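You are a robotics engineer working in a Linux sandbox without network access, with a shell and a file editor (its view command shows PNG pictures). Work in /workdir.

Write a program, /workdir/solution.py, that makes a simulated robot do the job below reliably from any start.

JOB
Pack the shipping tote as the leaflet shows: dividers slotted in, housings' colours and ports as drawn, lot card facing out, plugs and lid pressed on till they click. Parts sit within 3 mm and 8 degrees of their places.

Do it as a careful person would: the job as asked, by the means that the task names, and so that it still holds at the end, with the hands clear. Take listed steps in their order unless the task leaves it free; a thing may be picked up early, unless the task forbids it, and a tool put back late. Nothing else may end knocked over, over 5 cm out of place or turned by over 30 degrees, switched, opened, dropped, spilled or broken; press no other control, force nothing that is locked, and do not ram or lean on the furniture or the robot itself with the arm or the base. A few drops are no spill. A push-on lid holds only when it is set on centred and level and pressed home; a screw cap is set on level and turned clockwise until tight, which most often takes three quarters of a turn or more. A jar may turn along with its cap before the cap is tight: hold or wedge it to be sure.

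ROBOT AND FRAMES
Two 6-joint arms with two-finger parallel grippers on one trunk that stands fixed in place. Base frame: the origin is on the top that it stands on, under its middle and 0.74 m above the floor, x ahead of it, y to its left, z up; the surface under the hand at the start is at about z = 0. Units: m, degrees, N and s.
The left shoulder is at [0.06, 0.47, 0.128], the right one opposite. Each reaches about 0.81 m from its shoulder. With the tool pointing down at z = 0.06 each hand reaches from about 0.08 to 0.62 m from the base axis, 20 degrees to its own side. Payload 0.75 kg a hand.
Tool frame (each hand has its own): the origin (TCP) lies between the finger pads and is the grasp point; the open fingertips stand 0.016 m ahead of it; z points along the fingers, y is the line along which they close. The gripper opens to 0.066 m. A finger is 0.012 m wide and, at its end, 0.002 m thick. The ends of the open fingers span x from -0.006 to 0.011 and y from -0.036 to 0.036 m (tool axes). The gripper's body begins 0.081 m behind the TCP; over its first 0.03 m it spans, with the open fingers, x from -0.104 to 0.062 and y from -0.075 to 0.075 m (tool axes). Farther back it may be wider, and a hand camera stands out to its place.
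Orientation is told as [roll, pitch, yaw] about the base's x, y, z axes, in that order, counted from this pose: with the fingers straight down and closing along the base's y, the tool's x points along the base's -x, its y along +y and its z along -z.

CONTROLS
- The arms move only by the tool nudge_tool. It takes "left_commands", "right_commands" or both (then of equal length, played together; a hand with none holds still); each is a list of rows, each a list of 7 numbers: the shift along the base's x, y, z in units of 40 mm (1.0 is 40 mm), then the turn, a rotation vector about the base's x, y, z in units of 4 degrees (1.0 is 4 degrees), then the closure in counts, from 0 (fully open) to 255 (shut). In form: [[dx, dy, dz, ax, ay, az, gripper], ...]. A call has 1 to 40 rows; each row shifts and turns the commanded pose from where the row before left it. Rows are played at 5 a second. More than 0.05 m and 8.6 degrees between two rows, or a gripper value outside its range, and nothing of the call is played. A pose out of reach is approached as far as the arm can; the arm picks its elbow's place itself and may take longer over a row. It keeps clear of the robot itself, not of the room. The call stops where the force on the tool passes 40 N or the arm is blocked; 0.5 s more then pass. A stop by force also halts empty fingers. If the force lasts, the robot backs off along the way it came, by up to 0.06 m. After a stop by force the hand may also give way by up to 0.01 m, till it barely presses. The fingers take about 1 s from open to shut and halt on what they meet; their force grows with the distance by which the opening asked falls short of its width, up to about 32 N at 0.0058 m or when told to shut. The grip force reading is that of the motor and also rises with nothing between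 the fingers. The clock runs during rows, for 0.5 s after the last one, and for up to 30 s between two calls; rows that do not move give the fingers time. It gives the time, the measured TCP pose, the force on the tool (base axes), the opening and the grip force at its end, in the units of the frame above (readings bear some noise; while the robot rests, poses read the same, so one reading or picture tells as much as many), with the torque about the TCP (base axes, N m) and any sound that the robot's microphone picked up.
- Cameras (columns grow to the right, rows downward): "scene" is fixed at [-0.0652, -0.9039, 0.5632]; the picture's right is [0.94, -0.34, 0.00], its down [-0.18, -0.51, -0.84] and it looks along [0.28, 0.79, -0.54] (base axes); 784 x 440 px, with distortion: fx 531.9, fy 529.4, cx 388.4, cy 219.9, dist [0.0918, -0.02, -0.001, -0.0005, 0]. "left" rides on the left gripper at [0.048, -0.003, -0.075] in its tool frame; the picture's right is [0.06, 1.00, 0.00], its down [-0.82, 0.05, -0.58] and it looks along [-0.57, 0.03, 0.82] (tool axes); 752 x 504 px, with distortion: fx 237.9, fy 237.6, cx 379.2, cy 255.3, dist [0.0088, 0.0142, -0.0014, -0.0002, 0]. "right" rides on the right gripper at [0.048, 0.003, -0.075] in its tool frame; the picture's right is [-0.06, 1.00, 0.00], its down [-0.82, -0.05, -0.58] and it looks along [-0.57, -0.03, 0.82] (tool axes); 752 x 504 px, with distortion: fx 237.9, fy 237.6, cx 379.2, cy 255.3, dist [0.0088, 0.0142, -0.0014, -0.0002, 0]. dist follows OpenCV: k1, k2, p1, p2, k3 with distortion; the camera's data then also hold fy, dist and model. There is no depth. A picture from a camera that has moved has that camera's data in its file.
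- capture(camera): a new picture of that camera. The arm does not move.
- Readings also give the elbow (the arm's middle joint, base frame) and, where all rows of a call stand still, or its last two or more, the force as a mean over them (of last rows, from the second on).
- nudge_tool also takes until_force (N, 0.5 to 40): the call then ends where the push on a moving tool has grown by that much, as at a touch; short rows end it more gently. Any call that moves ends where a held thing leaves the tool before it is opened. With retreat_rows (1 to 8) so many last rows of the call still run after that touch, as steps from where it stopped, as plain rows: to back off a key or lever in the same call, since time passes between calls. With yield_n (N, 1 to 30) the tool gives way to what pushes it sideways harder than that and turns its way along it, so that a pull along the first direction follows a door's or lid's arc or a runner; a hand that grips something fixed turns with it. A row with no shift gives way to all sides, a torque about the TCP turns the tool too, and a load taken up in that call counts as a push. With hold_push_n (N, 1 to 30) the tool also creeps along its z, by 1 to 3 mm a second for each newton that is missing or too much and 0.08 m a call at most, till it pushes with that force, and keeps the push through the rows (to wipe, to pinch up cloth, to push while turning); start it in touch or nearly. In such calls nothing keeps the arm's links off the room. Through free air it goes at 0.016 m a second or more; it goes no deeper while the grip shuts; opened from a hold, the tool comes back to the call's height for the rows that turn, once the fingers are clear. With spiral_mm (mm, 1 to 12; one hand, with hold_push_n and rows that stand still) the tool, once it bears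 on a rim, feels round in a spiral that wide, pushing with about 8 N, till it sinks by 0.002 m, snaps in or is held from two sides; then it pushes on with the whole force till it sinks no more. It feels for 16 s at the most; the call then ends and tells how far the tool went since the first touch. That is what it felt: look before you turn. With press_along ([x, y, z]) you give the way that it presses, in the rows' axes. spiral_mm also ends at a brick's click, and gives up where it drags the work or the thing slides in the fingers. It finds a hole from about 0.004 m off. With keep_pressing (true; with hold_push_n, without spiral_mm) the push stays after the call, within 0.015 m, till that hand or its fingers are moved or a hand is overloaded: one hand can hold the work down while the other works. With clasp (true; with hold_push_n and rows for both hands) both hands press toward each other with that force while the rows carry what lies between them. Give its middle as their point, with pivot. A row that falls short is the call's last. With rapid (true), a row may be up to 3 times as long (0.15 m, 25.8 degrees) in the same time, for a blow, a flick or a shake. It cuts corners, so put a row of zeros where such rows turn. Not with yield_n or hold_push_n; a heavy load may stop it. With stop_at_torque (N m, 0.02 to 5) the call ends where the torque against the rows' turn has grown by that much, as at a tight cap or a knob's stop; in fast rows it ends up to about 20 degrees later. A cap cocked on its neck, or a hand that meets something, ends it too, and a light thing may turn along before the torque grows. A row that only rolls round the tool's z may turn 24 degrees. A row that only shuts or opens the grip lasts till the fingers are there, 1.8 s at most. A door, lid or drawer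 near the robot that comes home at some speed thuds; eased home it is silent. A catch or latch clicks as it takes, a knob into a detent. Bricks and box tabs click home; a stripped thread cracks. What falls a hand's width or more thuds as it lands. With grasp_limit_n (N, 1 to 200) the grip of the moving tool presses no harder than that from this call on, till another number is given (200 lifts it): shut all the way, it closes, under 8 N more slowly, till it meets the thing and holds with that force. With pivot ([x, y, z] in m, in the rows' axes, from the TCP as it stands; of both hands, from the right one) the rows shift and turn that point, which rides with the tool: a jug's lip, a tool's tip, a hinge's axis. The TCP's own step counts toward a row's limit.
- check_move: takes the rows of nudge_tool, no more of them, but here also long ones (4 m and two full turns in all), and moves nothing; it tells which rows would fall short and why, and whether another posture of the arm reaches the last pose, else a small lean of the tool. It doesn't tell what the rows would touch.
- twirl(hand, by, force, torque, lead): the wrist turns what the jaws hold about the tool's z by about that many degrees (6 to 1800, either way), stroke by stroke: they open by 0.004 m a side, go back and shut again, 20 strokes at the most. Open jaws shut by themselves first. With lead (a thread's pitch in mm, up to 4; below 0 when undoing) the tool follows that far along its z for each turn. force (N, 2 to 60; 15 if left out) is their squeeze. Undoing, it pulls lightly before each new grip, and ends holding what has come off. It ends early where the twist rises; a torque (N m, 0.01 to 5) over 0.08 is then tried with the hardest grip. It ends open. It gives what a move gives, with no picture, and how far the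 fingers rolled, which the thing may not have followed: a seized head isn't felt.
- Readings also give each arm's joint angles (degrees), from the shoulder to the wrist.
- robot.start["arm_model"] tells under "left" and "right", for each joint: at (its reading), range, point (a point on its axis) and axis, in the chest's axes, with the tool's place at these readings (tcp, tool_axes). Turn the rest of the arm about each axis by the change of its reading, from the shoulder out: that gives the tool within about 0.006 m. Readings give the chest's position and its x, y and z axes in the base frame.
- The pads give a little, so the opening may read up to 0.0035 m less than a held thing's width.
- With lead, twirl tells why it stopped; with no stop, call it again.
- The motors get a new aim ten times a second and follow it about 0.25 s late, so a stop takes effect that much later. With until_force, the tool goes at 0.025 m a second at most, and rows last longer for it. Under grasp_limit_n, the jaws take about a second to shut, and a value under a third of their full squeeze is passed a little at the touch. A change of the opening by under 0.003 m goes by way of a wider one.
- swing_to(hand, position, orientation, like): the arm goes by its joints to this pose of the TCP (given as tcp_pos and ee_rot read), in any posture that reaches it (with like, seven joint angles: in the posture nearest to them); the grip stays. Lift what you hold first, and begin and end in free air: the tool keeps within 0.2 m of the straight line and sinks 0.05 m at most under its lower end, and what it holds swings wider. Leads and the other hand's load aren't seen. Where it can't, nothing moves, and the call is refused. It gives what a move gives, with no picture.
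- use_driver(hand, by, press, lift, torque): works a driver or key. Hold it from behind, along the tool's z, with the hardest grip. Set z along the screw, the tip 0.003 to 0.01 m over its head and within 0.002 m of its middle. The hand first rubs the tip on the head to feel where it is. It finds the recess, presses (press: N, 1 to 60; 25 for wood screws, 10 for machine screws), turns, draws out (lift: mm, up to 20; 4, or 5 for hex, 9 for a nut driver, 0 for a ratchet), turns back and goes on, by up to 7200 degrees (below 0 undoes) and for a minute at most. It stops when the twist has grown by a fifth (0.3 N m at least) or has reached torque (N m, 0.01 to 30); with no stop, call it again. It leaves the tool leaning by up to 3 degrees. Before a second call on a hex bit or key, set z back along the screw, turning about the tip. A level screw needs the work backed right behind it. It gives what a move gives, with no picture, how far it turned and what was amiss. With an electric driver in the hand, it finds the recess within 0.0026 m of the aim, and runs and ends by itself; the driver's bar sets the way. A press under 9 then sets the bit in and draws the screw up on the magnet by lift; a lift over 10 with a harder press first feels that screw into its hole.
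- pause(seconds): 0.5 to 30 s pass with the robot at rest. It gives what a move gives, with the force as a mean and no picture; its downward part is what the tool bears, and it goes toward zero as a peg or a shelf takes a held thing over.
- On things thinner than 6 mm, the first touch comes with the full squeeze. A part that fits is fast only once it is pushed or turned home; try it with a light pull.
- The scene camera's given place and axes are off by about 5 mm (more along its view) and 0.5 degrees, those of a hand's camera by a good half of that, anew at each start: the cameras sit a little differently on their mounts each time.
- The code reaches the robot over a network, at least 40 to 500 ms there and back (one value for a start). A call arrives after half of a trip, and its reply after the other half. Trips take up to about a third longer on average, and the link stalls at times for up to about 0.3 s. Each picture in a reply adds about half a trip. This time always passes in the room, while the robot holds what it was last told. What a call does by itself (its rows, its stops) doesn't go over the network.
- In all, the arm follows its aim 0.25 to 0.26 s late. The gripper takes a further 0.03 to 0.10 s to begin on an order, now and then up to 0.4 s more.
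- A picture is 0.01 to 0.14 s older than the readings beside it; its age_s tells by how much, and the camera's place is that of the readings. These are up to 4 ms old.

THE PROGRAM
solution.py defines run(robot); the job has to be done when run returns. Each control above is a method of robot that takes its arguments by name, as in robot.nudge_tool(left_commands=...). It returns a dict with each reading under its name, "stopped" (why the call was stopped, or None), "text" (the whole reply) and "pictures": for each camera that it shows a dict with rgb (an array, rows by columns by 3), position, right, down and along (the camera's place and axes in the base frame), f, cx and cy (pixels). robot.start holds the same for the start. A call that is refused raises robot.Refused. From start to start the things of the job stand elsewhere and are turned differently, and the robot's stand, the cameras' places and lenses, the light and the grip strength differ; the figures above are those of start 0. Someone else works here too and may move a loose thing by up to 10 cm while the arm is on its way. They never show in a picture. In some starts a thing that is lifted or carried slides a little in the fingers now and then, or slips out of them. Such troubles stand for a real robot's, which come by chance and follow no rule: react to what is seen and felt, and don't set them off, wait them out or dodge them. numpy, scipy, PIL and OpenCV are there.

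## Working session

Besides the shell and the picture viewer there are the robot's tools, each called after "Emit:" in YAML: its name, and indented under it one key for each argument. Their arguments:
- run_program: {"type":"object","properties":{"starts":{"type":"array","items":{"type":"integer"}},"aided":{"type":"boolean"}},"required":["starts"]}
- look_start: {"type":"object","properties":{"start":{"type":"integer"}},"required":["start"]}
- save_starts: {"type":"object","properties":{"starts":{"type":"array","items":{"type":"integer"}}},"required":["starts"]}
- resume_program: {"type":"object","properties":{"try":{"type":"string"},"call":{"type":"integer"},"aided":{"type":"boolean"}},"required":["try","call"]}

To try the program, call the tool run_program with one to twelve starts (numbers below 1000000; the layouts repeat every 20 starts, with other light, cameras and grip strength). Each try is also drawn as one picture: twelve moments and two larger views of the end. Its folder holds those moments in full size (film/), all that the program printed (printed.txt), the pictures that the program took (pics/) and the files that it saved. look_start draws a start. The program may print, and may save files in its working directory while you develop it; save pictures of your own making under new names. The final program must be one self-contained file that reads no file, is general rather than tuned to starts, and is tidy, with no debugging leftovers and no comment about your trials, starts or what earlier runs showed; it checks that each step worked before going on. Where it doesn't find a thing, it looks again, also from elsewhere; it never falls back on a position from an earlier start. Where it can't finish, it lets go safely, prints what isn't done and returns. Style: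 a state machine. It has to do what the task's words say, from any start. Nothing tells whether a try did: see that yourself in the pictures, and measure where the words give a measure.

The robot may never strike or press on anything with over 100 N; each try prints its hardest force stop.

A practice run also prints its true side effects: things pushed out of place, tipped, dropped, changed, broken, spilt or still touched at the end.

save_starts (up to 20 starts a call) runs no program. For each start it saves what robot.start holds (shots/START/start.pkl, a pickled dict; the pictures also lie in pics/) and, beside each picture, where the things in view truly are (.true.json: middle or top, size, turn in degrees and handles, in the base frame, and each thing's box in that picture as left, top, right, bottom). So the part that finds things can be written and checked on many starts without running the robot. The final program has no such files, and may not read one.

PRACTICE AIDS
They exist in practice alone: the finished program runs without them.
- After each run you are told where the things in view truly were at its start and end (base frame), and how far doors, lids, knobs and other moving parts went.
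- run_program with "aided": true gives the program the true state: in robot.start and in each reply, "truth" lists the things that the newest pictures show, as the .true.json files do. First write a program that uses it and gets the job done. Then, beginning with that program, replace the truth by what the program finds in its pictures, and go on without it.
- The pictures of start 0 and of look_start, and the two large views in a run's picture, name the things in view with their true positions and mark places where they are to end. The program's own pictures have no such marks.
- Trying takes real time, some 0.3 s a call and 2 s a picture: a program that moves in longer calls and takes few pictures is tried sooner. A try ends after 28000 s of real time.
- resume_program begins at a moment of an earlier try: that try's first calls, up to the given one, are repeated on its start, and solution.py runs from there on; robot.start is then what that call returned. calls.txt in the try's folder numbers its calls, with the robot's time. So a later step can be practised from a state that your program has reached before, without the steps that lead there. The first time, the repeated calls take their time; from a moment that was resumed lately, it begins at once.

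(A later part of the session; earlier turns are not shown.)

View /workdir/v/m.png

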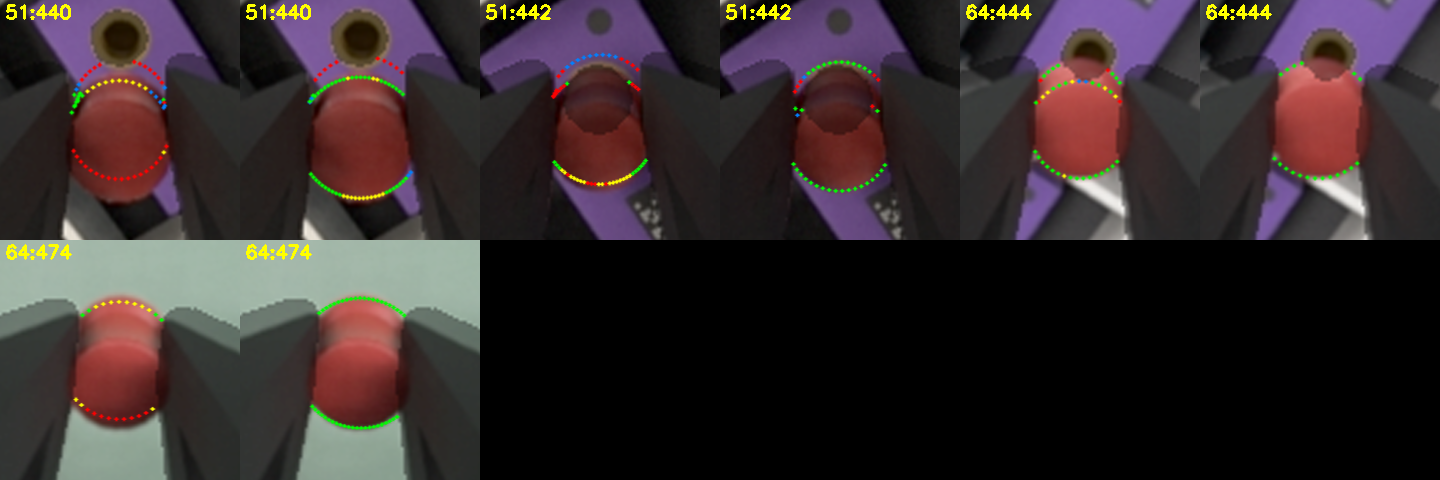

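```bash
cd /workdir && cat > /tmp/d.py <<'EOF'
import sys;sys.path.insert(0,'/workdir/dev')
from hd import *
from core import *
def old(view,held,doubt,into,tool):
    fit=match(view,held,doubt,(),search=False)
    if not fit.good(.9):
        slid=doubt+into@spread((6,.3,4),(.5,10,.5))@into.T;other=best_match(view,held,slid,())
        fit=other if other.share+other.weakest>fit.share+fit.weakest+.25 else fit
    return fit
def mk(sx,sz,st,pen,base):
  def new(view,held,doubt,into,tool):
    fit=match(view,held,doubt,(),search=False)
    if not fit.good(.9):
        slid=doubt+into@spread((sx,.3,sz),(.5,st,.5))@into.T
        def merit(f):
            s=as_step(inverse(held.pose)@f.pose);return f.share+f.weakest-pen*s@np.linalg.solve(slid,s)-base*(f is not fit)
        fit=max([fit]+[match(view,held,slid,(),s) for s in(False,True)],key=merit)
    return fit
  return new
S={'old':old,'a':mk(6,4,10,.07,.25),'b':mk(5,2,10,.04,.25),'c':mk(5,1.2,10,.03,.25),'d':mk(4,1.2,6,.03,.2)}
name=sys.argv[1];rng=np.random.default_rng(1);E={k:[] for k in S}
P=[d for d in D if d['name'].endswith(name) and d['ok']]
real=[d for d in P if np.linalg.norm(as_step(inverse(d['before'][0])@d['after'])[:3])>.0045]
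for d in real:
    v=view(d);p=d['before'][0];into=adjoint(inverse(p)@shift(*FINGERTIP))
    print(d['run'],d['n'],'true',true(d),d['truth'] and d['truth']['tilt'],*['%s %s %d %.2f|'%(k,mid(d,q:=inverse(d['tool'])@(f:=g(v,Thing(SH[d['name']],d['tool']@p),d['before'][1],into,d['tool'])).pose)[::2],tilt(d,q),f.share) for k,g in S.items()])
for d in [d for d in P if not any(d['load']==r['load'] and d['run']==r['run'] for r in real)][::3]:
    v=view(d);e=np.r_[rng.normal()*.003,0,rng.normal()*.003,0,rng.normal()*8*DEG,0]
    p=shift(*FINGERTIP)@motion(e)@shift(*-FINGERTIP)@d['after'];into=adjoint(inverse(p)@shift(*FINGERTIP));doubt=into@spread((1.1,.5,.7),(1,1.5,1))@into.T
    for k,g in S.items():
        f=g(v,Thing(SH[d['name']],d['tool']@p),doubt,into,d['tool']);q=inverse(d['tool'])@f.pose if f.good() else p
        s=as_step(inverse(d['after'])@q);E[k].append([abs(s[0])*1e3,abs(s[2])*1e3,abs(s[4])/DEG,not f.good()])
for k,e in E.items():
    e=np.array(e);print(name,k,len(e),'med',np.median(e[:,:3],0),'p90',np.percentile(e[:,:3],90,0),'max',e[:,:3].max(0),'fail',e[:,3].sum())
EOF
(python3 /tmp/d.py plug > /tmp/d1.txt 2>&1 & python3 /tmp/d.py housing > /tmp/d2.txt 2>&1; wait); cat /tmp/d1.txt /tmp/d2.txt | cut -c1-220
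```

```text
037_start51 440 true [-6.  -0.4 -4.8] 1 old [  5.4 -14.5] 3 0.98| a [-1.4 -4.7] 1 0.97| b [-1.6 -4.5] 1 0.95| c [-1.8 -4. ] 1 0.95| d [-1.8 -3.9] 1 0.97|
037_start51 442 true [-5.9  0.1 -5. ] 10 old [ 1.6 -8.9] 7 0.83| a [  5.1 -15.8] 2 0.66| b [  5.1 -15.8] 2 0.66| c [  5.1 -15.8] 2 0.66| d [  4.1 -14. ] 0 0.74|
038_start64 444 true [-2.  -1.4  0.3] 2 old [-1.3  1.6] 4 0.82| a [-1.3  1.6] 4 0.82| b [-1.3  1.6] 4 0.82| c [-1.3  1.6] 4 0.82| d [-1.3  1.6] 4 0.82|
038_start64 474 true [ 1.8 -0.6 -0.2] 3 old [  8.5 -17.7] 22 1.00| a [  8.4 -17.7] 22 1.00| b [  9.4 -15.3] 11 1.00| c [  5.  -11.2] 25 0.50| d [  8.6 -16.7] 18 1.00|
plug old 113 med [0.5 0.6 1.4] p90 [ 3.4  3.2 10.6] max [ 9.4 21.6 30. ] fail 1.0
plug a 113 med [0.5 0.7 1.4] p90 [2.8 2.7 7.4] max [ 8.4 10.  21.3] fail 7.0
plug b 113 med [0.4 0.5 1.1] p90 [2.4 2.  5.9] max [ 7.1 12.7 25.3] fail 1.0
plug c 113 med [0.5 0.6 1.2] p90 [2.4 2.4 6. ] max [ 8.2  9.2 17.4] fail 3.0
plug d 113 med [0.5 0.7 1.3] p90 [2.4 2.4 7.4] max [ 7.1 11.2 21.3] fail 2.0
037_start56 329 true [ 3.5  3.4 -1.1] 92 old [-1.6  0.7] 92 0.87| a [-1.6  0.7] 92 0.87| b [ 0.4 -2.1] 90 0.45| c [ 0.4 -2.1] 90 0.45| d [ 0.4 -2.1] 90 0.45|
housing old 134 med [0.2 0.2 0.4] p90 [1.2 1.3 1.9] max [ 8.6  5.6 18.2] fail 6.0
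housing a 134 med [0.2 0.2 0.4] p90 [1.2 1.3 1.9] max [ 8.6  5.6 18.2] fail 7.0
housing b 134 med [0.2 0.2 0.4] p90 [1.2 1.3 1.9] max [ 8.6  5.6 18.2] fail 7.0
housing c 134 med [0.2 0.2 0.4] p90 [1.2 1.3 1.9] max [ 6.   5.4 18.2] fail 6.0
housing d 134 med [0.2 0.2 0.4] p90 [1.5 1.7 4.3] max [ 6.6  6.  19.7] fail 7.0
```

```bash
cd /workdir && grep -h 'PRINT' runs/0{23,24,25,37,38}_*/log.txt | sed 's/^ *[0-9]* PRINT //' | cut -c1-75 | sed 's/row [0-9]*/row N/' | sort | uniq -c | sort -rn | head -40; for f in runs/0{23,24,25,37,38}_*/log.txt; do grep -B1 'notsits' $f | grep -v '^--' | paste - - 2>/dev/null | grep 'packed' | grep -v 'FAIL\|lot card' | sed "s/^/$(echo $f | cut -d/ -f2) /" | tr -s ' '; done | cut -c1-150
```

```text
     45 The tote is packed.
     19 insert: the lot card's print cannot be made out
     17 The lot card is not in its place.
      6 pick: the orange housing slipped out of the fingers
      6 insert: the tote is not where it was
      5 pick: the right arm was stopped: it fell short
      4 insert: the purple housing slipped out of the fingers
      2 set_down: the orange housing slipped out of the fingers
      2 set_down: the left arm was stopped: stopped in row N (left hand): the force
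      2 pick: the right arm was stopped: stopped in row N (right hand): the arm wa
      2 pick: the left arm was stopped: stopped in row N (left hand): the force on 
      2 insert: the right arm was stopped: it fell short
      2 insert: the orange housing slipped out of the fingers
      2 insert: the lid slipped out of the fingers
      2 The purple housing is not in its place.
      2 Not done: lot card, lid
      1 set_down: the purple housing slipped out of the fingers
      1 set_down: the plug slipped out of the fingers
      1 set_down: the plug has turned in the fingers
      1 set_down: the orange housing has turned in the fingers
      1 recover: the right arm was stopped: stopped in row N (right hand): the held
      1 recover: the right arm was stopped: stopped in row N (right hand): the for
      1 recover: the right arm was stopped: stopped in row N (right hand): the arm 
      1 prepare: the leaflet's stand is not in sight
      1 pick: the right arm was stopped: stopped in row N (right hand): the arm was
      1 pick: the purple housing slipped out of the fingers
      1 pick: the lot card slipped out of the fingers
      1 pick: the left arm was stopped: it fell short
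      1 insert: the short divider slipped out of the fingers
      1 insert: the right arm was stopped: stopped in row N (right hand): the force
      1 insert: the plug slipped out of the fingers
      1 insert: the plug has turned in the fingers
      1 insert: the plug does not go in
      1 insert: the lot card has turned in the fingers
      1 insert: the long divider has turned in the fingers
      1 Not done: purple housing, lid
023_start23 608 packed 0.92 91 [ 0.3 -0.2 -1. 0.1 -1.6 -0.3] 	608 notsits long divider [0. 0.]
023_start23 608 packed 0.96 86 [ 3.1 -0.3 -0.2 -0.1 0.9 0. ] 	608 notsits short divider [38. 0.]
023_start24 671 packed 0.85 69 [-2.3 -2.4 0. -4.9 -1.9 0.4] 	671 notsits short divider [38. 0.]
023_start24 671 packed 0.91 83 [-2.6 0.1 -0.2 -0.2 -0.8 -0. ] 	671 notsits short divider [-38. 0.]
023_start33 663 packed 0.94 82 [-1.5 -0.6 1.1 -0.2 -1.1 -0.3] 	663 notsits lid [0. 0.]
023_start37 693 packed 0.85 17 [-4. -5.4 -1.3 4. -2.9 -0.1] 	693 notsits plug [-13. 33.]
023_start37 695 packed 0.87 33 [-4.3 -6.3 -0.2 6.1 -2.8 -0. ] 	695 notsits plug [-13. 33.]
023_start37 698 packed 0.61 34 [-3.5 -8. 0.7 6.8 -1.9 -4.6] 	698 notsits purple housing [ 0. 33.]
023_start37 698 packed 0.74 25 [-4.5 -7.3 0.3 4.5 -3.4 0.1] 	698 notsits plug [-13. 33.]
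023_start37 701 packed 0.64 18 [-0.4 -3.6 -1.5 4.5 -0.2 0.1] 	701 notsits purple housing [ 0. 33.]
023_start37 739 packed 0.65 15 [ 1. -3.8 -0.9 3.7 0.5 1.2] 	739 notsits purple housing [ 0. 33.]
024_start30 667 packed 0.87 77 [ 2.6 -0.2 0.2 0.1 2. -0.8] 	667 notsits short divider [38. 0.]
024_start37 558 packed 0.86 87 [ 0.6 4.1 -0.2 6. 0. 0. ] 	558 notsits short divider [-38. 0.]
024_start37 558 packed 0.89 75 [ 3. 0.1 -0.2 -0.2 2.1 -0.5] 	558 notsits short divider [38. 0.]
024_start38 542 packed 0.97 78 [-3.5 -0.1 -0.3 0.2 -0.3 0.2] 	542 notsits short divider [38. 0.]
025_start32 526 packed 0.92 97 [-0.9 -0.1 -0.5 0.3 2. 0.4] 	526 notsits long divider [0. 0.]
025_start44 557 packed 0.78 62 [-4.4 -0.4 0.3 0.7 -4.2 1.4] 	557 notsits short divider [38. 0.]
025_start44 557 packed 0.89 72 [-2. -0.9 -0. -0.4 -2.3 0. ] 	557 notsits short divider [-38. 0.]
037_start50 541 packed 0.81 74 [-0. -2.3 -0.3 -7.5 1.2 -0.6] 	541 notsits short divider [38. 0.]
037_start52 550 packed 0.89 86 [ 1.1 -2.3 0.2 -7.4 1.5 -0.6] 	550 notsits short divider [38. 0.]
037_start53 535 packed 0.92 79 [-3.2 -0.1 -0.1 0.1 -1.6 -0.5] 	535 notsits short divider [-38. 0.]
037_start56 682 packed 0.92 85 [-4.3 -3.4 -0.1 -4.7 -0.9 0.1] 	682 notsits short divider [38. 0.]
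037_start58 591 packed 0.74 53 [ 0.1 0.9 -0.5 -1.8 -0.2 0.4] 	591 notsits short divider [38. 0.]
037_start58 593 packed 0.99 96 [-3.4 -2.2 -0.2 -7.6 -0.1 0. ] 	593 notsits short divider [38. 0.]
037_start58 596 packed 0.79 55 [-2. 0.5 -1.5 -2. 1.2 -0.9] 	596 notsits short divider [38. 0.]
038_start63 528 packed 0.87 72 [ 2.2 1.6 0.3 -1.7 2.1 0.1] 	528 notsits short divider [-38. 0.]
038_start64 465 packed 0.86 44 [-2.9 -0. -0.5 -0.8 -0.5 0.4] 	465 notsits purple housing [76. 33.]
038_start64 468 packed 0.92 61 [-3.7 0.1 1.2 -1. -2.2 1.3] 	468 notsits purple housing [76. 33.]
038_start64 516 packed 0.67 34 [-4.4 0.3 0.5 0.4 0.3 -0. ] 	516 notsits plug [63. 33.]
038_start64 516 packed 0.79 58 [-4.4 0.4 2.4 -0.5 -1.2 -1. ] 	516 notsits purple housing [76. 33.]
038_start64 518 packed 0.84 42 [-3.8 0.1 1.4 -1.4 -2.2 0. ] 	518 notsits purple housing [76. 33.]
038_start64 520 packed 0.90 45 [-3.8 -0.1 1.7 -1.5 -1.9 0.3] 	520 notsits purple housing [76. 33.]
038_start65 528 packed 0.68 49 [ 0.1 0.6 -0.3 -1.3 -0.5 0.3] 	528 notsits short divider [38. 0.]
038_start65 528 packed 0.95 42 [-0.3 3.6 -0.1 0.9 0. -0.1] 	528 notsits short divider [-38. 0.]
038_start65 530 packed 0.89 57 [-1.2 1.6 0.4 -2.3 -1.2 -0.5] 	530 notsits short divider [-38. 0.]
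038_start66 403 packed 1.00 30 [-2.4 0.3 1.3 -0.1 -0.6 -0. ] 	403 notsits orange housing [ 0. -33.]
038_start66 523 packed 0.93 125 [-1.2 -0.2 -0.5 0.2 2. 0.4] 	523 notsits long divider [0. 0.]
038_start67 524 packed 0.60 39 [-0.1 1.3 -0.7 -1.8 -0.6 0.2] 	524 notsits short divider [38. 0.]
038_start67 524 packed 0.89 65 [-2.2 1.4 -0.1 -1.8 -1.9 -0.2] 	524 notsits short divider [-38. 0.]
038_start67 526 packed 0.75 69 [-0.2 1.6 0.2 -1.5 -0.5 -0.2] 	526 notsits short divider [-38. 0.]
038_start68 510 packed 0.61 48 [ 0.3 0.8 -0.7 -1.6 -0.6 0.2] 	510 notsits short divider [38. 0.]
```

```bash
cd /workdir && cat > /tmp/e.py <<'EOF'
import glob,re
for f in sorted(glob.glob('/workdir/runs/0[23][0-9]_*/log.txt')):
    run=f.split('/')[-2]
    if run[:3] not in('024','025','037','038'): continue
    L=open(f).read().split('\n');I=[i for i,l in enumerate(L) if 'CHOOSE' in l and ' lid' in l]
    if not I: continue
    L=L[I[-1]:];J=[i for i,l in enumerate(L) if 'SEAT True' in l]
    if not J: print(run,'no seat');continue
    V={}
    for l in L[J[0]+1:]:
        w=l.split()
        if len(w)>2 and w[1]=='tote': V[w[0]]=w[2][0]+(':x%s/%s'%(w[4],w[5]) if w[3]=='FAIL' else ':%s/%s'%(w[3],w[4]))
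        if len(w)>2 and w[1]=='packed' and 'FAIL' not in l: break
    print(run,*V.values())
EOF
python3 /tmp/e.py
```

```text
024_start25 l:x0.00/0 l:x0.00/0 r:x0.00/0 l:0.98/81
024_start29 l:x0.00/0 l:x0.68/13 r:0.86/71
024_start30 l:x0.00/0 l:x0.20/12 r:x0.66/33 l:0.86/76
024_start31 l:x0.00/0 l:x0.75/12 r:x0.00/0 l:0.87/97
024_start32 l:x0.00/0 l:x0.35/11 r:x0.00/0 l:x0.23/5 r:x0.00/0 l:0.63/74
024_start35 l:x0.00/0 l:x0.15/6 r:x0.00/0 l:x0.41/41 r:0.79/82
024_start36 l:x0.00/0 l:x0.00/0 r:x0.00/0 l:0.95/54
024_start37 l:x0.00/0 l:x0.53/9 r:x0.42/15 l:0.91/119
024_start38 l:x0.00/0 l:x0.00/0 r:x0.00/0 l:0.72/46
024_start39 l:x0.00/0 l:x0.00/0 r:x0.53/9 l:0.84/102
025_start20 l:x0.00/0 l:x0.29/6 r:x0.90/26 l:0.87/102
025_start32 l:x0.00/0 l:x0.00/0 r:x0.00/0 l:x0.14/4 r:x0.00/0 l:0.67/68
025_start35 l:x0.00/0 l:x0.23/3 r:x0.00/0 l:0.58/56
025_start36 l:x0.00/0 l:x0.00/0 r:x0.00/0 l:0.96/54
025_start41 l:x0.00/0 l:x0.00/0 r:x0.00/0 l:0.93/52
025_start42 l:x0.00/0 l:x0.94/16 r:x0.59/17 l:0.75/86
025_start43 l:x0.00/0 l:x0.94/17 r:x0.76/19 l:0.79/85
025_start44 l:x0.00/0 l:x0.00/0 r:x0.00/0 l:0.94/59
037_start50 l:x0.00/0 l:x0.38/3 r:x0.37/13 l:0.69/69
037_start51 l:x0.00/0 l:x0.00/0 r:x0.00/0 l:0.67/76
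037_start52 l:x0.00/0 l:x0.33/6 r:x0.24/9 l:x0.24/8 r:x0.00/0 l:0.61/72
037_start53 l:x0.00/0 l:x0.00/0 r:x0.00/0 l:0.93/50
037_start54 l:x0.00/0 r:x0.20/7 l:x0.00/0 r:x0.77/10 l:x0.00/0 r:0.80/81
037_start55 l:x0.00/0 l:x0.22/11 r:x0.20/16 l:0.95/75
037_start56 l:x0.00/0 l:x0.00/0 r:x0.00/0 l:0.95/56
037_start57 l:x0.00/0 l:x0.88/7 r:x0.59/24 l:0.92/123
037_start58 l:x0.00/0 l:x0.00/0 r:x0.00/0 l:x0.62/24 r:0.79/45
037_start59 l:x0.00/0 l:x0.00/0 r:0.66/68
038_start60 l:x0.00/0 l:x0.00/0 r:x0.79/22 l:0.91/103
038_start62 l:x0.00/0 l:x0.00/0 r:x0.21/8 l:0.81/78
038_start63 l:x0.00/0 l:x0.95/19 r:x0.86/19 l:0.69/91
038_start65 l:x0.00/0 l:x0.00/0 r:x0.92/36 l:0.94/78
038_start66 l:x0.00/0 l:x0.24/9 r:x0.00/0 l:0.84/91
038_start67 l:x0.00/0 l:x0.00/0 r:x0.00/0 l:0.93/70
038_start68 l:x0.00/0 l:x0.00/0 r:0.81/60
038_start69 l:x0.00/0 l:x0.90/9 r:x0.34/16 l:0.96/87
```

```bash
cd /workdir && python3 - <<'EOF'
from ed import *
sub('90','''                # From above, the lid hides the tote, which was seen when the lid was checked.
                shut = LID_PLACE in self.scene.filled and LID_PLACE not in doubtful
                if shut or self.scene.follow_tote(*sight):
''','''                # From above the lid hides the tote, which was last seen as the lid went on.
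                if self.scene.follow_tote(*sight) or LID_PLACE in self.scene.filled:
''')
cut('90','''        """Whether a picture shows a part in its place.''','''        if length(off.mean(0)) > room''','''        """Whether a picture shows a part in its place.

        A plate is judged by how far its top edge is off sideways or upward, as its foot and
        ends are hidden; for the card, which may lean in its holder, that takes a view from above.
        """
        thing, room = Thing(place.shape, place.pose), (4 if place.carrier else 2.7) * MM
        wanted, card = thing.corners, place is CARD_PLACE
        aside = abs(unit(apply(inverse(self.scene.tote @ place.pose), view.eye))[1])
        if card and aside > 0.6 or not self.handler.measure_packed(view, thing):
            return False
        off = (thing.corners - wanted) @ place.pose[:3, :3]
        if thing.on_edge:
            off = off[wanted[:, 2] > wanted[:, 2].mean()] * (card, 1, 1)
''')
sub('88','''            slid = doubt + into @ spread((6, 0.3, 4), (0.5, 10, 0.5)) @ into.T
            other = best_match(view, held, slid, screens)
            fit = other if other.share + other.weakest > fit.share + fit.weakest + 0.25 else fit
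''','''            slid = doubt + into @ spread((6, 0.3, 3), (0.5, 10, 0.5)) @ into.T
            fit = slid_match(view, held, slid, screens, fit)
''','''            if height > 0.7 * MM:
                arm.dip(height)''','''            if height > 0.7 * MM and not arm.jammed:
                arm.dip(height)''','if arm.force[2] > 10 or self.room','if arm.jammed or self.room',
'''        raise Trouble(f"the {place.shape.name} does not go in")''','''        arm.held.balked = True
        raise Trouble(f"the {place.shape.name} does not go in")''')
sub('60','''def resting_match(''','''def slid_match(view, thing, covariance, screens, unmoved):
    """The fit of a thing that may have slid; the farther off it is, the better it has to be."""
    def merit(fit):
        slide = as_step(inverse(thing.pose) @ fit.pose)
        doubt = 0.05 * slide @ np.linalg.solve(covariance, slide) + 0.25 * (fit is not unmoved)
        return fit.good(), fit.share + fit.weakest - doubt

    fits = [match(view, thing, covariance, screens, search) for search in (False, True)]
    return max(unmoved, *fits, key=merit)


def resting_match(''')
sub('50','''    """A part in the hand: its pose in tool axes, that pose's covariance and the opening."""
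    doubt: np.ndarray = None
    width: float = 0.0
''','''    """A part in the hand: its pose in tool axes, that pose's covariance and the opening.

    It has balked if it would not go into its place as it is held.
    """
    doubt: np.ndarray = None
    width: float = 0.0
    balked: bool = False
''','''    @property
    def burdened''','''    @property
    def jammed(self):
        return self.force[2] > 10

    @property
    def burdened''')
cut('90','''        """Plans anew for a part that is in the hand."""''','''            return State.LEAVE
        self.leg = leg''','''        """Plans anew for a part in the hand; if it has balked and can stand, it is set down."""
        hold = self.hold()
        leg = self.place in self.due() and self.planner.plan(self.part, [hold], self.target)
        if not leg or hold.arm.held.balked and hold.shape.axle:
            leg = self.planner.put_aside(self.part, hold) or leg
        if not leg:
''')
EOF
python3 build.py - && cat > dev/k18.py <<'EOF'
# k18 RUN... : what the present sits() says in the views from the inspection on
import sys;sys.path.insert(0,'/workdir/dev')
from rp import *
for run in sys.argv[1:]:
    log=open('/workdir/runs/%s/log.txt'%run).read().split('\n')
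    N=[int(l.split()[0]) for l in log if 'CHOOSE' in l and ' lid' in l]
    if not N: continue
    n0=[int(l.split()[0]) for l in log if 'CHOOSE' in l and ' lot' in l and int(l.split()[0])<N[0]][-1]
    n1=[int(l.split()[0]) for l in log if 'CHECK' in l and int(l.split()[0])>N[-1]][0]
    m=loadrun(run);m.KEEP=lambda k:False;old=m.Packer.sits;patch(m,'Packer.sits');new=m.Packer.sits;m.CARD_PLACE=m.STEPS[5][0];LP=m.STEPS[6][0];out=[]
    def dry(p,pl,v):
        k=p.scene.filled[pl];r=new(p,pl,v);p.scene.filled[pl]=k;return r
    def sits(p,pl,v):
        a=dry(p,pl,v) if pl.skew else None;b=old(p,pl,v)
        if pl.skew and not(a and b): out.append('%d:div %d>%d'%(v.n,b,a))
        return b
    m.Packer.sits=sits;f=m.Scene.follow_tote
    def h(sc,arm,v):
        r=f(sc,arm,v)
        if LP in sc.filled:
            a=dry(m.G['p'],LP,v);fit,g=m.G['fit'];out.append('L%d(%d %.0f)C%d'%(a,fit.count,np.linalg.norm((fit.pose-g)[:3,3])*1e3,dry(m.G['p'],m.CARD_PLACE,v)))
        return r
    m.Scene.follow_tote=h;replay(m,run,n1,since=n0+1);print(run,*out,flush=True)
EOF
ls -d runs/03[78]_* runs/025_* | cut -d/ -f2 | timeout 570 xargs -P2 -n1 python3 dev/k18.py 2>&1 | cut -c1-170
```

```text
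Traceback (most recent call last):
  File "/workdir/dev/k18.py", line 23, in <module>
    m.Scene.follow_tote=h;replay(m,run,n1,since=n0+1);print(run,*out,flush=True)
                          ~~~~~~^^^^^^^^^^^^^^^^^^^^^
  File "/workdir/dev/rp.py", line 50, in replay
    try: m.run(r)
         ~~~~~^^^
  File "/tmp/sol_025_start20.py", line 2653, in run
    try: main(G['r'])
         ~~~~^^^^^^^^
  File "/tmp/sol_025_start20.py", line 2697, in main
    p=G['p']=Packer(robot);p.run()
                           ~~~~~^^
  File "/tmp/sol_025_start20.py", line 2434, in run
    state = getattr(self, state.name.lower())()
  File "/tmp/sol_025_start20.py", line 2571, in check
    if self.verify(places, [(arm, self.scene.look(arm))]) and len(self.scene.filled) > self.most:
       ~~~~~~~~~~~^^^^^^^^^^^^^^^^^^^^^^^^^^^^^^^^^^^^^^^
  File "/tmp/sol_025_start20.py", line 2641, in g
    r=f(s,*a,**k)
  File "/tmp/sol_025_start20.py", line 2557, in verify
    doubtful = [other for other in doubtful if not self.sits(other, sight[1])]
                                                   ~~~~~~~~~^^^^^^^^^^^^^^^^^
  File "/workdir/dev/k18.py", line 14, in sits
    a=dry(p,pl,v) if pl.skew else None;b=old(p,pl,v)
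      ~~~^^^^^^^^
  File "/workdir/dev/k18.py", line 12, in dry
    k=p.scene.filled[pl];r=new(p,pl,v);p.scene.filled[pl]=k;return r
                           ~~~^^^^^^^^
  File "<string>", line 13, in sits
AttributeError: 'Thing' object has no attribute 'on_edge'
Traceback (most recent call last):
  File "/workdir/dev/k18.py", line 23, in <module>
    m.Scene.follow_tote=h;replay(m,run,n1,since=n0+1);print(run,*out,flush=True)
                          ~~~~~~^^^^^^^^^^^^^^^^^^^^^
  File "/workdir/dev/rp.py", line 50, in replay
    try: m.run(r)
         ~~~~~^^^
  File "/tmp/sol_025_start32.py", line 2653, in run
    try: main(G['r'])
         ~~~~^^^^^^^^
  File "/tmp/sol_025_start32.py", line 2697, in main
    p=G['p']=Packer(robot);p.run()
                           ~~~~~^^
  File "/tmp/sol_025_start32.py", line 2434, in run
    state = getattr(self, state.name.lower())()
  File "/tmp/sol_025_start32.py", line 2571, in check
    if self.verify(places, [(arm, self.scene.look(arm))]) and len(self.scene.filled) > self.most:
       ~~~~~~~~~~~^^^^^^^^^^^^^^^^^^^^^^^^^^^^^^^^^^^^^^^
  File "/tmp/sol_025_start32.py", line 2641, in g
    r=f(s,*a,**k)
  File "/tmp/sol_025_start32.py", line 2557, in verify
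    doubtful = [other for other in doubtful if not self.sits(other, sight[1])]
                                                   ~~~~~~~~~^^^^^^^^^^^^^^^^^
  File "/workdir/dev/k18.py", line 14, in sits
    a=dry(p,pl,v) if pl.skew else None;b=old(p,pl,v)
      ~~~^^^^^^^^
  File "/workdir/dev/k18.py", line 12, in dry
    k=p.scene.filled[pl];r=new(p,pl,v);p.scene.filled[pl]=k;return r
                           ~~~^^^^^^^^
  File "<string>", line 13, in sits
AttributeError: 'Thing' object has no attribute 'on_edge'
Traceback (most recent call last):
  File "/workdir/dev/k18.py", line 23, in <module>
    m.Scene.follow_tote=h;replay(m,run,n1,since=n0+1);print(run,*out,flush=True)
                          ~~~~~~^^^^^^^^^^^^^^^^^^^^^
  File "/workdir/dev/rp.py", line 50, in replay
    try: m.run(r)
         ~~~~~^^^
  File "/tmp/sol_025_start35.py", line 2653, in run
    try: main(G['r'])
         ~~~~^^^^^^^^
  File "/tmp/sol_025_start35.py", line 2697, in main
    p=G['p']=Packer(robot);p.run()
                           ~~~~~^^
  File "/tmp/sol_025_start35.py", line 2434, in run
    state = getattr(self, state.name.lower())()
  File "/tmp/sol_025_start35.py", line 2571, in check
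    if self.verify(places, [(arm, self.scene.look(arm))]) and len(self.scene.filled) > self.most:
       ~~~~~~~~~~~^^^^^^^^^^^^^^^^^^^^^^^^^^^^^^^^^^^^^^^
  File "/tmp/sol_025_start35.py", line 2641, in g
    r=f(s,*a,**k)
  File "/tmp/sol_025_start35.py", line 2557, in verify
    doubtful = [other for other in doubtful if not self.sits(other, sight[1])]
                                                   ~~~~~~~~~^^^^^^^^^^^^^^^^^
  File "/workdir/dev/k18.py", line 14, in sits
    a=dry(p,pl,v) if pl.skew else None;b=old(p,pl,v)
      ~~~^^^^^^^^
  File "/workdir/dev/k18.py", line 12, in dry
    k=p.scene.filled[pl];r=new(p,pl,v);p.scene.filled[pl]=k;return r
                           ~~~^^^^^^^^
  File "<string>", line 13, in sits
AttributeError: 'Thing' object has no attribute 'on_edge'
Traceback (most recent call last):
  File "/workdir/dev/k18.py", line 23, in <module>
    m.Scene.follow_tote=h;replay(m,run,n1,since=n0+1);print(run,*out,flush=True)
                          ~~~~~~^^^^^^^^^^^^^^^^^^^^^
  File "/workdir/dev/rp.py", line 50, in replay
    try: m.run(r)
         ~~~~~^^^
  File "/tmp/sol_025_start36.py", line 2653, in run
    try: main(G['r'])
         ~~~~^^^^^^^^
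  File "/tmp/sol_025_start36.py", line 2697, in main
    p=G['p']=Packer(robot);p.run()
                           ~~~~~^^
  File "/tmp/sol_025_start36.py", line 2434, in run
    state = getattr(self, state.name.lower())()
  File "/tmp/sol_025_start36.py", line 2571, in check
    if self.verify(places, [(arm, self.scene.look(arm))]) and len(self.scene.filled) > self.most:
       ~~~~~~~~~~~^^^^^^^^^^^^^^^^^^^^^^^^^^^^^^^^^^^^^^^
  File "/tmp/sol_025_start36.py", line 2641, in g
    r=f(s,*a,**k)
  File "/tmp/sol_025_start36.py", line 2557, in verify
    doubtful = [other for other in doubtful if not self.sits(other, sight[1])]
                                                   ~~~~~~~~~^^^^^^^^^^^^^^^^^
  File "/workdir/dev/k18.py", line 14, in sits
    a=dry(p,pl,v) if pl.skew else None;b=old(p,pl,v)
      ~~~^^^^^^^^
  File "/workdir/dev/k18.py", line 12, in dry
    k=p.scene.filled[pl];r=new(p,pl,v);p.scene.filled[pl]=k;return r
                           ~~~^^^^^^^^
  File "<string>", line 13, in sits
AttributeError: 'Thing' object has no attribute 'on_edge'
Traceback (most recent call last):
  File "/workdir/dev/k18.py", line 23, in <module>
    m.Scene.follow_tote=h;replay(m,run,n1,since=n0+1);print(run,*out,flush=True)
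                          ~~~~~~^^^^^^^^^^^^^^^^^^^^^
  File "/workdir/dev/rp.py", line 50, in replay
    try: m.run(r)
         ~~~~~^^^
  File "/tmp/sol_025_start41.py", line 2653, in run
    try: main(G['r'])
         ~~~~^^^^^^^^
  File "/tmp/sol_025_start41.py", line 2697, in main
    p=G['p']=Packer(robot);p.run()
                           ~~~~~^^
  File "/tmp/sol_025_start41.py", line 2434, in run
    state = getattr(self, state.name.lower())()
  File "/tmp/sol_025_start41.py", line 2571, in check
    if self.verify(places, [(arm, self.scene.look(arm))]) and len(self.scene.filled) > self.most:
       ~~~~~~~~~~~^^^^^^^^^^^^^^^^^^^^^^^^^^^^^^^^^^^^^^^
  File "/tmp/sol_025_start41.py", line 2641, in g
    r=f(s,*a,**k)
  File "/tmp/sol_025_start41.py", line 2557, in verify
    doubtful = [other for other in doubtful if not self.sits(other, sight[1])]
                                                   ~~~~~~~~~^^^^^^^^^^^^^^^^^
  File "/workdir/dev/k18.py", line 14, in sits
    a=dry(p,pl,v) if pl.skew else None;b=old(p,pl,v)
      ~~~^^^^^^^^
  File "/workdir/dev/k18.py", line 12, in dry
    k=p.scene.filled[pl];r=new(p,pl,v);p.scene.filled[pl]=k;return r
                           ~~~^^^^^^^^
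  File "<string>", line 13, in sits
AttributeError: 'Thing' object has no attribute 'on_edge'
Traceback (most recent call last):
  File "/workdir/dev/k18.py", line 23, in <module>
    m.Scene.follow_tote=h;replay(m,run,n1,since=n0+1);print(run,*out,flush=True)
                          ~~~~~~^^^^^^^^^^^^^^^^^^^^^
  File "/workdir/dev/rp.py", line 50, in replay
    try: m.run(r)
         ~~~~~^^^
  File "/tmp/sol_025_start42.py", line 2653, in run
    try: main(G['r'])
         ~~~~^^^^^^^^
  File "/tmp/sol_025_start42.py", line 2697, in main
    p=G['p']=Packer(robot);p.run()
                           ~~~~~^^
  File "/tmp/sol_025_start42.py", line 2434, in run
    state = getattr(self, state.name.lower())()
  File "/tmp/sol_025_start42.py", line 2571, in check
    if self.verify(places, [(arm, self.scene.look(arm))]) and len(self.scene.filled) > self.most:
       ~~~~~~~~~~~^^^^^^^^^^^^^^^^^^^^^^^^^^^^^^^^^^^^^^^
  File "/tmp/sol_025_start42.py", line 2641, in g
    r=f(s,*a,**k)
  File "/tmp/sol_025_start42.py", line 2557, in verify
    doubtful = [other for other in doubtful if not self.sits(other, sight[1])]
                                                   ~~~~~~~~~^^^^^^^^^^^^^^^^^
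  File "/workdir/dev/k18.py", line 14, in sits
    a=dry(p,pl,v) if pl.skew else None;b=old(p,pl,v)
      ~~~^^^^^^^^
  File "/workdir/dev/k18.py", line 12, in dry
    k=p.scene.filled[pl];r=new(p,pl,v);p.scene.filled[pl]=k;return r
                           ~~~^^^^^^^^
  File "<string>", line 13, in sits
AttributeError: 'Thing' object has no attribute 'on_edge'
Traceback (most recent call last):
  File "/workdir/dev/k18.py", line 23, in <module>
    m.Scene.follow_tote=h;replay(m,run,n1,since=n0+1);print(run,*out,flush=True)
                          ~~~~~~^^^^^^^^^^^^^^^^^^^^^
  File "/workdir/dev/rp.py", line 50, in replay
    try: m.run(r)
         ~~~~~^^^
  File "/tmp/sol_025_start43.py", line 2653, in run
    try: main(G['r'])
         ~~~~^^^^^^^^
  File "/tmp/sol_025_start43.py", line 2697, in main
    p=G['p']=Packer(robot);p.run()
                           ~~~~~^^
  File "/tmp/sol_025_start43.py", line 2434, in run
    state = getattr(self, state.name.lower())()
  File "/tmp/sol_025_start43.py", line 2571, in check
    if self.verify(places, [(arm, self.scene.look(arm))]) and len(self.scene.filled) > self.most:
       ~~~~~~~~~~~^^^^^^^^^^^^^^^^^^^^^^^^^^^^^^^^^^^^^^^
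  File "/tmp/sol_025_start43.py", line 2641, in g
    r=f(s,*a,**k)
  File "/tmp/sol_025_start43.py", line 2557, in verify
    doubtful = [other for other in doubtful if not self.sits(other, sight[1])]
                                                   ~~~~~~~~~^^^^^^^^^^^^^^^^^
  File "/workdir/dev/k18.py", line 14, in sits
    a=dry(p,pl,v) if pl.skew else None;b=old(p,pl,v)
      ~~~^^^^^^^^
  File "/workdir/dev/k18.py", line 12, in dry
    k=p.scene.filled[pl];r=new(p,pl,v);p.scene.filled[pl]=k;return r
                           ~~~^^^^^^^^
  File "<string>", line 13, in sits
AttributeError: 'Thing' object has no attribute 'on_edge'
Traceback (most recent call last):
  File "/workdir/dev/k18.py", line 23, in <module>
    m.Scene.follow_tote=h;replay(m,run,n1,since=n0+1);print(run,*out,flush=True)
                          ~~~~~~^^^^^^^^^^^^^^^^^^^^^
  File "/workdir/dev/rp.py", line 50, in replay
    try: m.run(r)
         ~~~~~^^^
  File "/tmp/sol_025_start44.py", line 2653, in run
    try: main(G['r'])
         ~~~~^^^^^^^^
  File "/tmp/sol_025_start44.py", line 2697, in main
    p=G['p']=Packer(robot);p.run()
                           ~~~~~^^
  File "/tmp/sol_025_start44.py", line 2434, in run
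    state = getattr(self, state.name.lower())()
  File "/tmp/sol_025_start44.py", line 2571, in check
    if self.verify(places, [(arm, self.scene.look(arm))]) and len(self.scene.filled) > self.most:
       ~~~~~~~~~~~^^^^^^^^^^^^^^^^^^^^^^^^^^^^^^^^^^^^^^^
  File "/tmp/sol_025_start44.py", line 2641, in g
    r=f(s,*a,**k)
  File "/tmp/sol_025_start44.py", line 2557, in verify
    doubtful = [other for other in doubtful if not self.sits(other, sight[1])]
                                                   ~~~~~~~~~^^^^^^^^^^^^^^^^^
  File "/workdir/dev/k18.py", line 14, in sits
    a=dry(p,pl,v) if pl.skew else None;b=old(p,pl,v)
      ~~~^^^^^^^^
  File "/workdir/dev/k18.py", line 12, in dry
    k=p.scene.filled[pl];r=new(p,pl,v);p.scene.filled[pl]=k;return r
                           ~~~^^^^^^^^
  File "<string>", line 13, in sits
AttributeError: 'Thing' object has no attribute 'on_edge'
037_start50 541:div 0>1 L1(107 1)C1 L1(125 1)C0 L1(125 1)C1 L1(88 0)C1
037_start51 L1(114 1)C1 L1(119 1)C0 L1(117 0)C1 L1(80 0)C1
037_start53 535:div 0>1 L1(116 1)C1 L1(126 2)C1 L1(124 1)C1 L1(90 1)C0
037_start54 L1(113 1)C1 L1(111 0)C1 L1(108 0)C1 L1(118 0)C1 L1(115 0)C1 L1(178 0)C0
037_start52 550:div 0>1 L1(115 1)C1 L1(127 1)C0 L1(147 1)C0 L1(131 1)C1 L1(122 1)C1 L1(181 1)C0
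037_start55 L1(109 1)C1 L1(120 0)C1 L1(115 0)C1 L1(83 0)C1
037_start56 682:div 0>1 L1(113 1)C1 L1(117 1)C1 L1(118 1)C1 L1(84 0)C0
037_start57 L1(113 0)C1 L1(131 1)C0 L1(122 1)C1 L1(83 0)C1
037_start58 591:div 0>1 593:div 0>1 596:div 0>1 L1(115 0)C1 L1(121 1)C1 L1(122 1)C1 L1(132 1)C0 L1(97 1)C0
037_start59 L1(114 1)C1 L1(130 1)C0 L1(91 1)C1
038_start60 L1(114 1)C1 L1(111 1)C0 L1(143 1)C0 L1(80 0)C1
038_start62 L1(113 1)C1 L1(106 1)C0 L1(124 1)C1 L1(80 0)C1
038_start63 528:div 0>1 L1(116 0)C1 L1(151 0)C0 L1(117 0)C0 L1(83 0)C1
038_start65 528:div 0>1 528:div 0>1 530:div 0>1 L1(112 1)C1 L1(128 0)C1 L1(140 1)C0 L1(77 0)C0 L1(93 1)C1 L1(89 1)C1 L1(108 0)C1 L1(89 1)C1 L1(210 0)C0 L1(174 1)C0
038_start66 523:div 0>0 L1(114 0)C1 L1(119 0)C0 L1(113 0)C0 L1(81 0)C1
038_start67 524:div 0>1 524:div 0>1 526:div 0>0 L1(112 0)C1 L1(125 0)C1 L1(116 0)C0 L1(85 0)C0 L1(92 0)C1 L1(74 0)C1 L1(103 0)C1 L1(68 0)C1 L1(159 1)C0 L1(160 1)C0
038_start68 510:div 0>1 L1(113 1)C1 L1(140 0)C1 L1(117 1)C0 L1(99 1)C1 L1(68 1)C1 L1(106 1)C1 L1(76 0)C1 L1(182 2)C0 L1(186 1)C0
038_start69 L1(113 1)C1 L1(121 1)C0 L1(151 1)C0 L1(82 0)C1
```

```bash
cd /workdir && python3 - <<'EOF'
from ed import *
cut('88','''            if self.measure_held(arm, viewer, view):
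                card = faced''','''            self.planner.present(''','''            fits = self.measure_held(arm, viewer, view)
            card = faced([view], arm.held.within(arm.tool))
            shown = contrast(view, card) or 0
            if fits or shown > 0.5:
                arm.held.pose = inverse(arm.tool) @ card.pose
                if shown > PLAIN and (not turns or self.planner.go(arm, straight)):
                    return
''')
EOF
grep -n 'fell short\|out of reach\|CHOOSE.*plug' runs/038_start67/log.txt | cut -c1-330 | head -24; grep -l 'fell short\|was stopped' runs/03[78]_*/log.txt
```

```text
263:317 CHOOSE t=510 plug(382,-297,11 y118) [-89.  33.] right cost 0.0 lean 0  
287:341 CHOOSE t=549 plug(464,-290,12 y111) [-89. -33.] right cost 0.0 lean 0  
311:365 CHOOSE t=586 plug(345,-529,11 y76) [-13.  33.] right cost 0.6 lean 0  
339:394 CHOOSE t=633 plug(199,-124,13 y85) [-13. -33.] right cost 0.7 lean 15  
363:415 CHOOSE t=665 plug(464,-380,11 y176) [63. 33.] right cost 2.7 lean 15  
391:443 CHOOSE t=710 plug(189,-391,12 y81) [ 63. -33.] right cost 3.3 lean 30  
393:446    TEXT ["right hand out of reach, approached as far as the arm can: row 1 (row 1: the arm would meet the robot's body; short by 0.006 m and 1.0 degrees)"]
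394:446 PRINT pick: the right arm was stopped: it fell short
396:448 CHOOSE t=720 plug(190,-391,12 y-98) [ 63. -33.] right cost 3.6 lean 30  
400:452 CHOOSE t=735 plug(190,-391,12 y171) [ 63. -33.] right cost 3.6 lean 30  
401:454    TEXT ["right hand out of reach, approached as far as the arm can: row 2 (row 2: the arm would meet the robot's body; short by 0.001 m and 5.0 degrees)"]
402:454 PRINT pick: the right arm was stopped: it fell short
404:456 CHOOSE t=743 plug(190,-391,12 y171) [ 63. -33.] right cost 4.4 lean 30  
405:458    TEXT ["right hand out of reach, approached as far as the arm can: row 1 (row 1: the arm would meet the robot's body; short by 0.002 m and 3.0 degrees)"]
406:458 PRINT pick: the right arm was stopped: it fell short
408:460 CHOOSE t=751 plug(190,-391,12 y-8) [ 63. -33.] right cost 4.4 lean 30  
409:462    TEXT ["right hand out of reach, approached as far as the arm can: row 1 (row 1: the arm would meet the robot's body; short by 0.002 m and 3.0 degrees)"]
410:462 PRINT pick: the right arm was stopped: it fell short
412:464 CHOOSE t=758 plug(190,-391,12 y-8) [ 63. -33.] right cost 4.4 lean 30  
runs/037_start56/log.txt
runs/038_start64/log.txt
runs/038_start67/log.txt
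```

```bash
cd /workdir && ./lg 038_start67 464 480 170; cat > /tmp/f.py <<'EOF'
import sys;sys.path.insert(0,'/workdir/dev')
from rp import *
import core as C
from scipy.spatial.transform import Rotation
np.set_printoptions(precision=0,suppress=True,linewidth=200)
def st(r,a):
    p=C.frame(Rotation.from_euler('xyz',r[a+'_ee_rot'],degrees=True).as_matrix(),r[a+'_tcp_pos'])@C.DOWNWARD;s=C.SHOULDERS[a]
    return p,C.backward(s,p),s
def d(p,s):
    H=C.apply(p,C.HAND_POINTS)-s;r=C.length(H[:,:2]);k=r.argmin()
    return 'core',C.length((C.apply(p,C.HAND_CORE)-s)[:,:2])*1e3,'hand r %.0f z %.0f'%(r[k]*1e3,H[k,2]*1e3),C.HAND_POINTS[k]*1e3
for run in [x.split('/')[-2] for x in sorted(glob.glob('/workdir/runs/0[23]*/log.txt')) if "robot's body" in open(x).read()]:
    L=recs(run)
    for n,l in enumerate(L):
        t=l[2].get('text','')
        if "robot's body" in t:
            a='right' if 'right hand out' in t else 'left';p,q,s=st(l[2],a);print(run,n,a[0],p[:3,3]*1e3,q/C.DEG,*d(p,s))
L=recs('038_start67')
for n in range(464,484):
    if 'right_tcp_pos' in L[n][2] and L[n][0]!='capture': p,q,s=st(L[n][2],'right');print(n,p[:3,3]*1e3,q/C.DEG,*d(p,s))
EOF
python3 /tmp/f.py | cut -c1-170
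```

```text
464 tote left 1.00 371 [-0.1 0.2 -0. 0. -0. 0. ]
464 CHOOSE t=758 plug(190,-391,12 y-8) [ 63. -33.] right cost 4.4 lean 30 
467 measure right 0.94 46 [-0.7 -0.4 0.4 -0.1 0.1 -0.1] 
469 measure right 0.67 41 [-0. -0.2 0.4 -0. 0.1 -0. ] 
472 grip 13.0
474 at [-2.2 0.4 50.6 0.9 1.7 0.1] F [-0.2 -6.1 -0.8] w12.2 
475 tote right 1.00 193 [-0.2 0.4 0.1 0.1 -0. 0.1]
475 packed 1.00 31 [ 0. 0. 0. -0. -0. -0.] 
475 held right 0.95 35 [ 0.9 0.2 2.1 -0.1 -0.2 0.1] 
476 at [-0.3 0.8 11.4 0.1 0.1 -0. ] F [1. 1.9 0.1] w12.2 
477 tote right 0.94 277 [ 0.2 0.1 0.3 0. -0.1 -0. ]
477 packed 1.00 32 [ 0.1 0.1 0. -0. 0. -0. ] 
477 held right 0.97 29 [-0.5 0. 1.2 -0.1 1.4 0. ] 
478 at [ 0.1 0.6 10.6 0.1 -0. 0.1] F [-0.1 2.1 1.2] w12.2 
479 at [ 0. 0.3 7.4 -0.2 0.2 0.2] F [-0.3 -4.5 2.4] w12.2 
480 at [-0.1 0.3 6.8 -0.2 0.2 0.1] F [ 0.9 -3.2 3. ] w12.2 
021_start16 489 r [ 208. -498.   98.] [ -38.  -12.  139.   20.   87. -150.] core [159. 217. 235. 157.] hand r 104 z 63 [-44.  75. -81.]
021_start16 493 r [ 207. -496.   98.] [ -38.  -12.  139.   20.   87. -151.] core [158. 216. 234. 156.] hand r 103 z 63 [-44.  75. -81.]
021_start16 497 r [ 207. -496.   97.] [ -38.  -12.  139.   21.   87. -151.] core [158. 216. 234. 156.] hand r 103 z 62 [-44.  75. -81.]
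021_start16 501 r [ 207. -496.   97.] [ -38.  -12.  139.   20.   87. -151.] core [157. 216. 235. 155.] hand r 103 z 62 [-44.  75. -81.]
021_start16 505 r [ 207. -496.   97.] [ -38.  -12.  139.   20.   87. -151.] core [157. 216. 234. 155.] hand r 103 z 62 [-44.  75. -81.]
023_start27 455 l [291. 432. 209.] [ -8. -24. 117.  -1.  86. -10.] core [229. 243. 231. 234.] hand r 169 z 179 [ 62.  15. -98.]
023_start27 461 r [ 192. -397.   91.] [   5.  -15.  140.   18.   82. -152.] core [157. 212. 224. 157.] hand r 100 z 55 [-44.  75. -81.]
026_start43 166 l [171. 357.  80.] [ -78.  -20.  147.   27.   74. -159.] core [138. 199. 190. 159.] hand r 80 z 27 [-44.  75. -81.]
026_start43 172 l [172. 357.  80.] [ -79.  -20.  147.   27.   74. -159.] core [139. 200. 192. 159.] hand r 81 z 27 [-44.  75. -81.]
027_start23 174 l [173. 358.  81.] [ -78.  -21.  147.   27.   74. -158.] core [137. 200. 190. 160.] hand r 80 z 29 [-44.  75. -81.]
027_start23 180 l [169. 354.  80.] [-79. -21. 147.  26.  73.  22.] core [200. 138. 190. 160.] hand r 95 z 18 [ 24. -75. -81.]
027_start23 185 l [172. 358.  83.] [ -79.  -21.  147.   27.   74. -158.] core [136. 199. 189. 159.] hand r 79 z 30 [-44.  75. -81.]
028_start23 170 l [173. 356.  76.] [ -78.  -19.  147.   27.   73. -159.] core [140. 202. 194. 161.] hand r 83 z 24 [-44.  75. -81.]
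028_start23 176 l [183. 372.  83.] [ -68.  -19.  145.   24.   76. -144.] core [139. 208. 200. 160.] hand r 85 z 45 [-44.  75. -81.]
028_start43 179 l [178. 356.  81.] [-67. -32. 151.  21.  64.  38.] core [192. 124. 155. 162.] hand r 81 z 21 [ 24. -75. -81.]
037_start56 316 l [ 129. -195.   49.] [-93.  48.  65.  59.  37. -77.] core [585. 628. 541. 655.] hand r 489 z 34 [  28.   32. -225.]
038_start67 446 r [ 184. -392.   98.] [ 51. -16. 138. -14.  85. 154.] core [210. 162. 227. 154.] hand r 97 z 115 [-125.  -24.  -95.]
038_start67 450 l [292. 429. 208.] [ -8. -23. 117.  -2.  86.  -9.] core [232. 245. 235. 236.] hand r 172 z 177 [ 62.  15. -98.]
038_start67 454 r [ 179. -388.   87.] [  22.  -11.  138.    9.   85. -102.] core [154. 224. 240. 154.] hand r 118 z 63 [  1.  75. -81.]
038_start67 458 r [ 179. -388.   87.] [  22.  -11.  137.    9.   85. -102.] core [154. 224. 240. 154.] hand r 118 z 63 [  1.  75. -81.]
038_start67 462 r [ 179. -388.   87.] [  22.  -11.  137.    9.   85. -102.] core [155. 224. 240. 154.] hand r 118 z 63 [  1.  75. -81.]
465 [ 179. -388.   87.] [  22.  -11.  137.    9.   85. -103.] core [155. 224. 240. 154.] hand r 118 z 63 [  1.  75. -81.]
466 [ 193. -393.   79.] [ 26.  -6. 134.   3.  85.   3.] core [213. 205. 261. 165.] hand r 140 z 43 [ 62. -15. -70.]
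468 [ 192. -389.   54.] [ 27.  -3. 137.   4.  78.   5.] core [214. 203. 259. 166.] hand r 138 z 18 [ 62. -15. -70.]
470 [ 192. -390.   54.] [ 27.  -3. 137.   3.  78.   5.] core [213. 202. 258. 165.] hand r 138 z 18 [ 62. -15. -70.]
471 [ 192. -391.   28.] [ 26.   2. 138.   4.  73.   4.] core [213. 202. 259. 164.] hand r 137 z -7 [ 62. -15. -70.]
472 [ 191. -391.   28.] [ 26.   2. 139.   4.  73.   4.] core [213. 202. 258. 164.] hand r 137 z -8 [ 62. -15. -70.]
473 [ 192. -392.   83.] [ 26.  -8. 135.   3.  85.   4.] core [212. 201. 256. 164.] hand r 136 z 48 [ 62. -15. -70.]
474 [218. 149.  95.] [  81.   50.   40.  -18.   70. -139.] core [583. 629. 570. 632.] hand r 480 z 53 [-125.   24. -158.]
476 [218. 151.  55.] [  81.   50.   48.  -20.   61. -135.] core [582. 629. 566. 633.] hand r 480 z 7 [-125.   24. -158.]
478 [218. 151.  54.] [  81.   50.   48.  -20.   60. -135.] core [583. 629. 567. 633.] hand r 480 z 6 [-125.   24. -158.]
479 [218. 152.  50.] [  81.   50.   48.  -20.   60. -135.] core [583. 629. 567. 634.] hand r 481 z 3 [-125.   24. -158.]
480 [218. 151.  50.] [  81.   51.   49.  -20.   60. -135.] core [583. 629. 567. 633.] hand r 481 z 2 [-125.   24. -158.]
481 [218. 150.  44.] [  81.   51.   49.  -21.   60. -134.] core [582. 629. 568. 633.] hand r 481 z -3 [-125.   24. -158.]
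482 [218. 151.  45.] [  81.   51.   48.  -21.   60. -134.] core [583. 630. 568. 633.] hand r 482 z -2 [-125.   24. -158.]
483 [218. 151.  44.] [  81.   51.   48.  -21.   60. -135.] core [583. 629. 568. 633.] hand r 481 z -2 [-125.   24. -158.]
```

```bash
cd /workdir && python3 - <<'EOF'
from ed import *
sub('80','''        """Lifts a hand that is down among the things."""
''','''        """Lifts a hand that is down among the things, and takes it clear of its arm's foot."""
''','''                arm.move(raised(arm.tool, HOVER), 0.08)

    def go(''','''                arm.move(raised(arm.tool, HOVER), 0.08)
        out = arm.tool[:3, 3] - arm.shoulder
        if length(out[:2]) < FOOT_ZONE + 0.035 and out[2] < 0.03:
            arm.move(shift(*0.05 * unit(out[:2]), 0.04) @ arm.tool)

    def go(''')
EOF
python3 build.py dev/wrap.py dev/x4.py && awk 'length>100' src/*.py; python3 dev/lint.py; python3 -c "import ast;ast.parse(open('solution.py').read())"; cat >> dev/wrap.py <<'EOF'
_sm=slid_match
def slid_match(v,t,*a):
    r=_sm(v,t,*a);G['fit']=(r,t.pose);return r
EOF
python3 build.py dev/wrap.py dev/x4.py; df -h /workdir | tail -1
```

```text
unused local effort self
unused local take self
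unused def prepare
unused def choose
unused def review
unused def carry
unused def check
unused def inspect
unused def recover
undefined ['refusal', 'trouble']
blank runs 0 trailing 0 lines 2864
/dev/vda        252G   14G   68G  17% /
```

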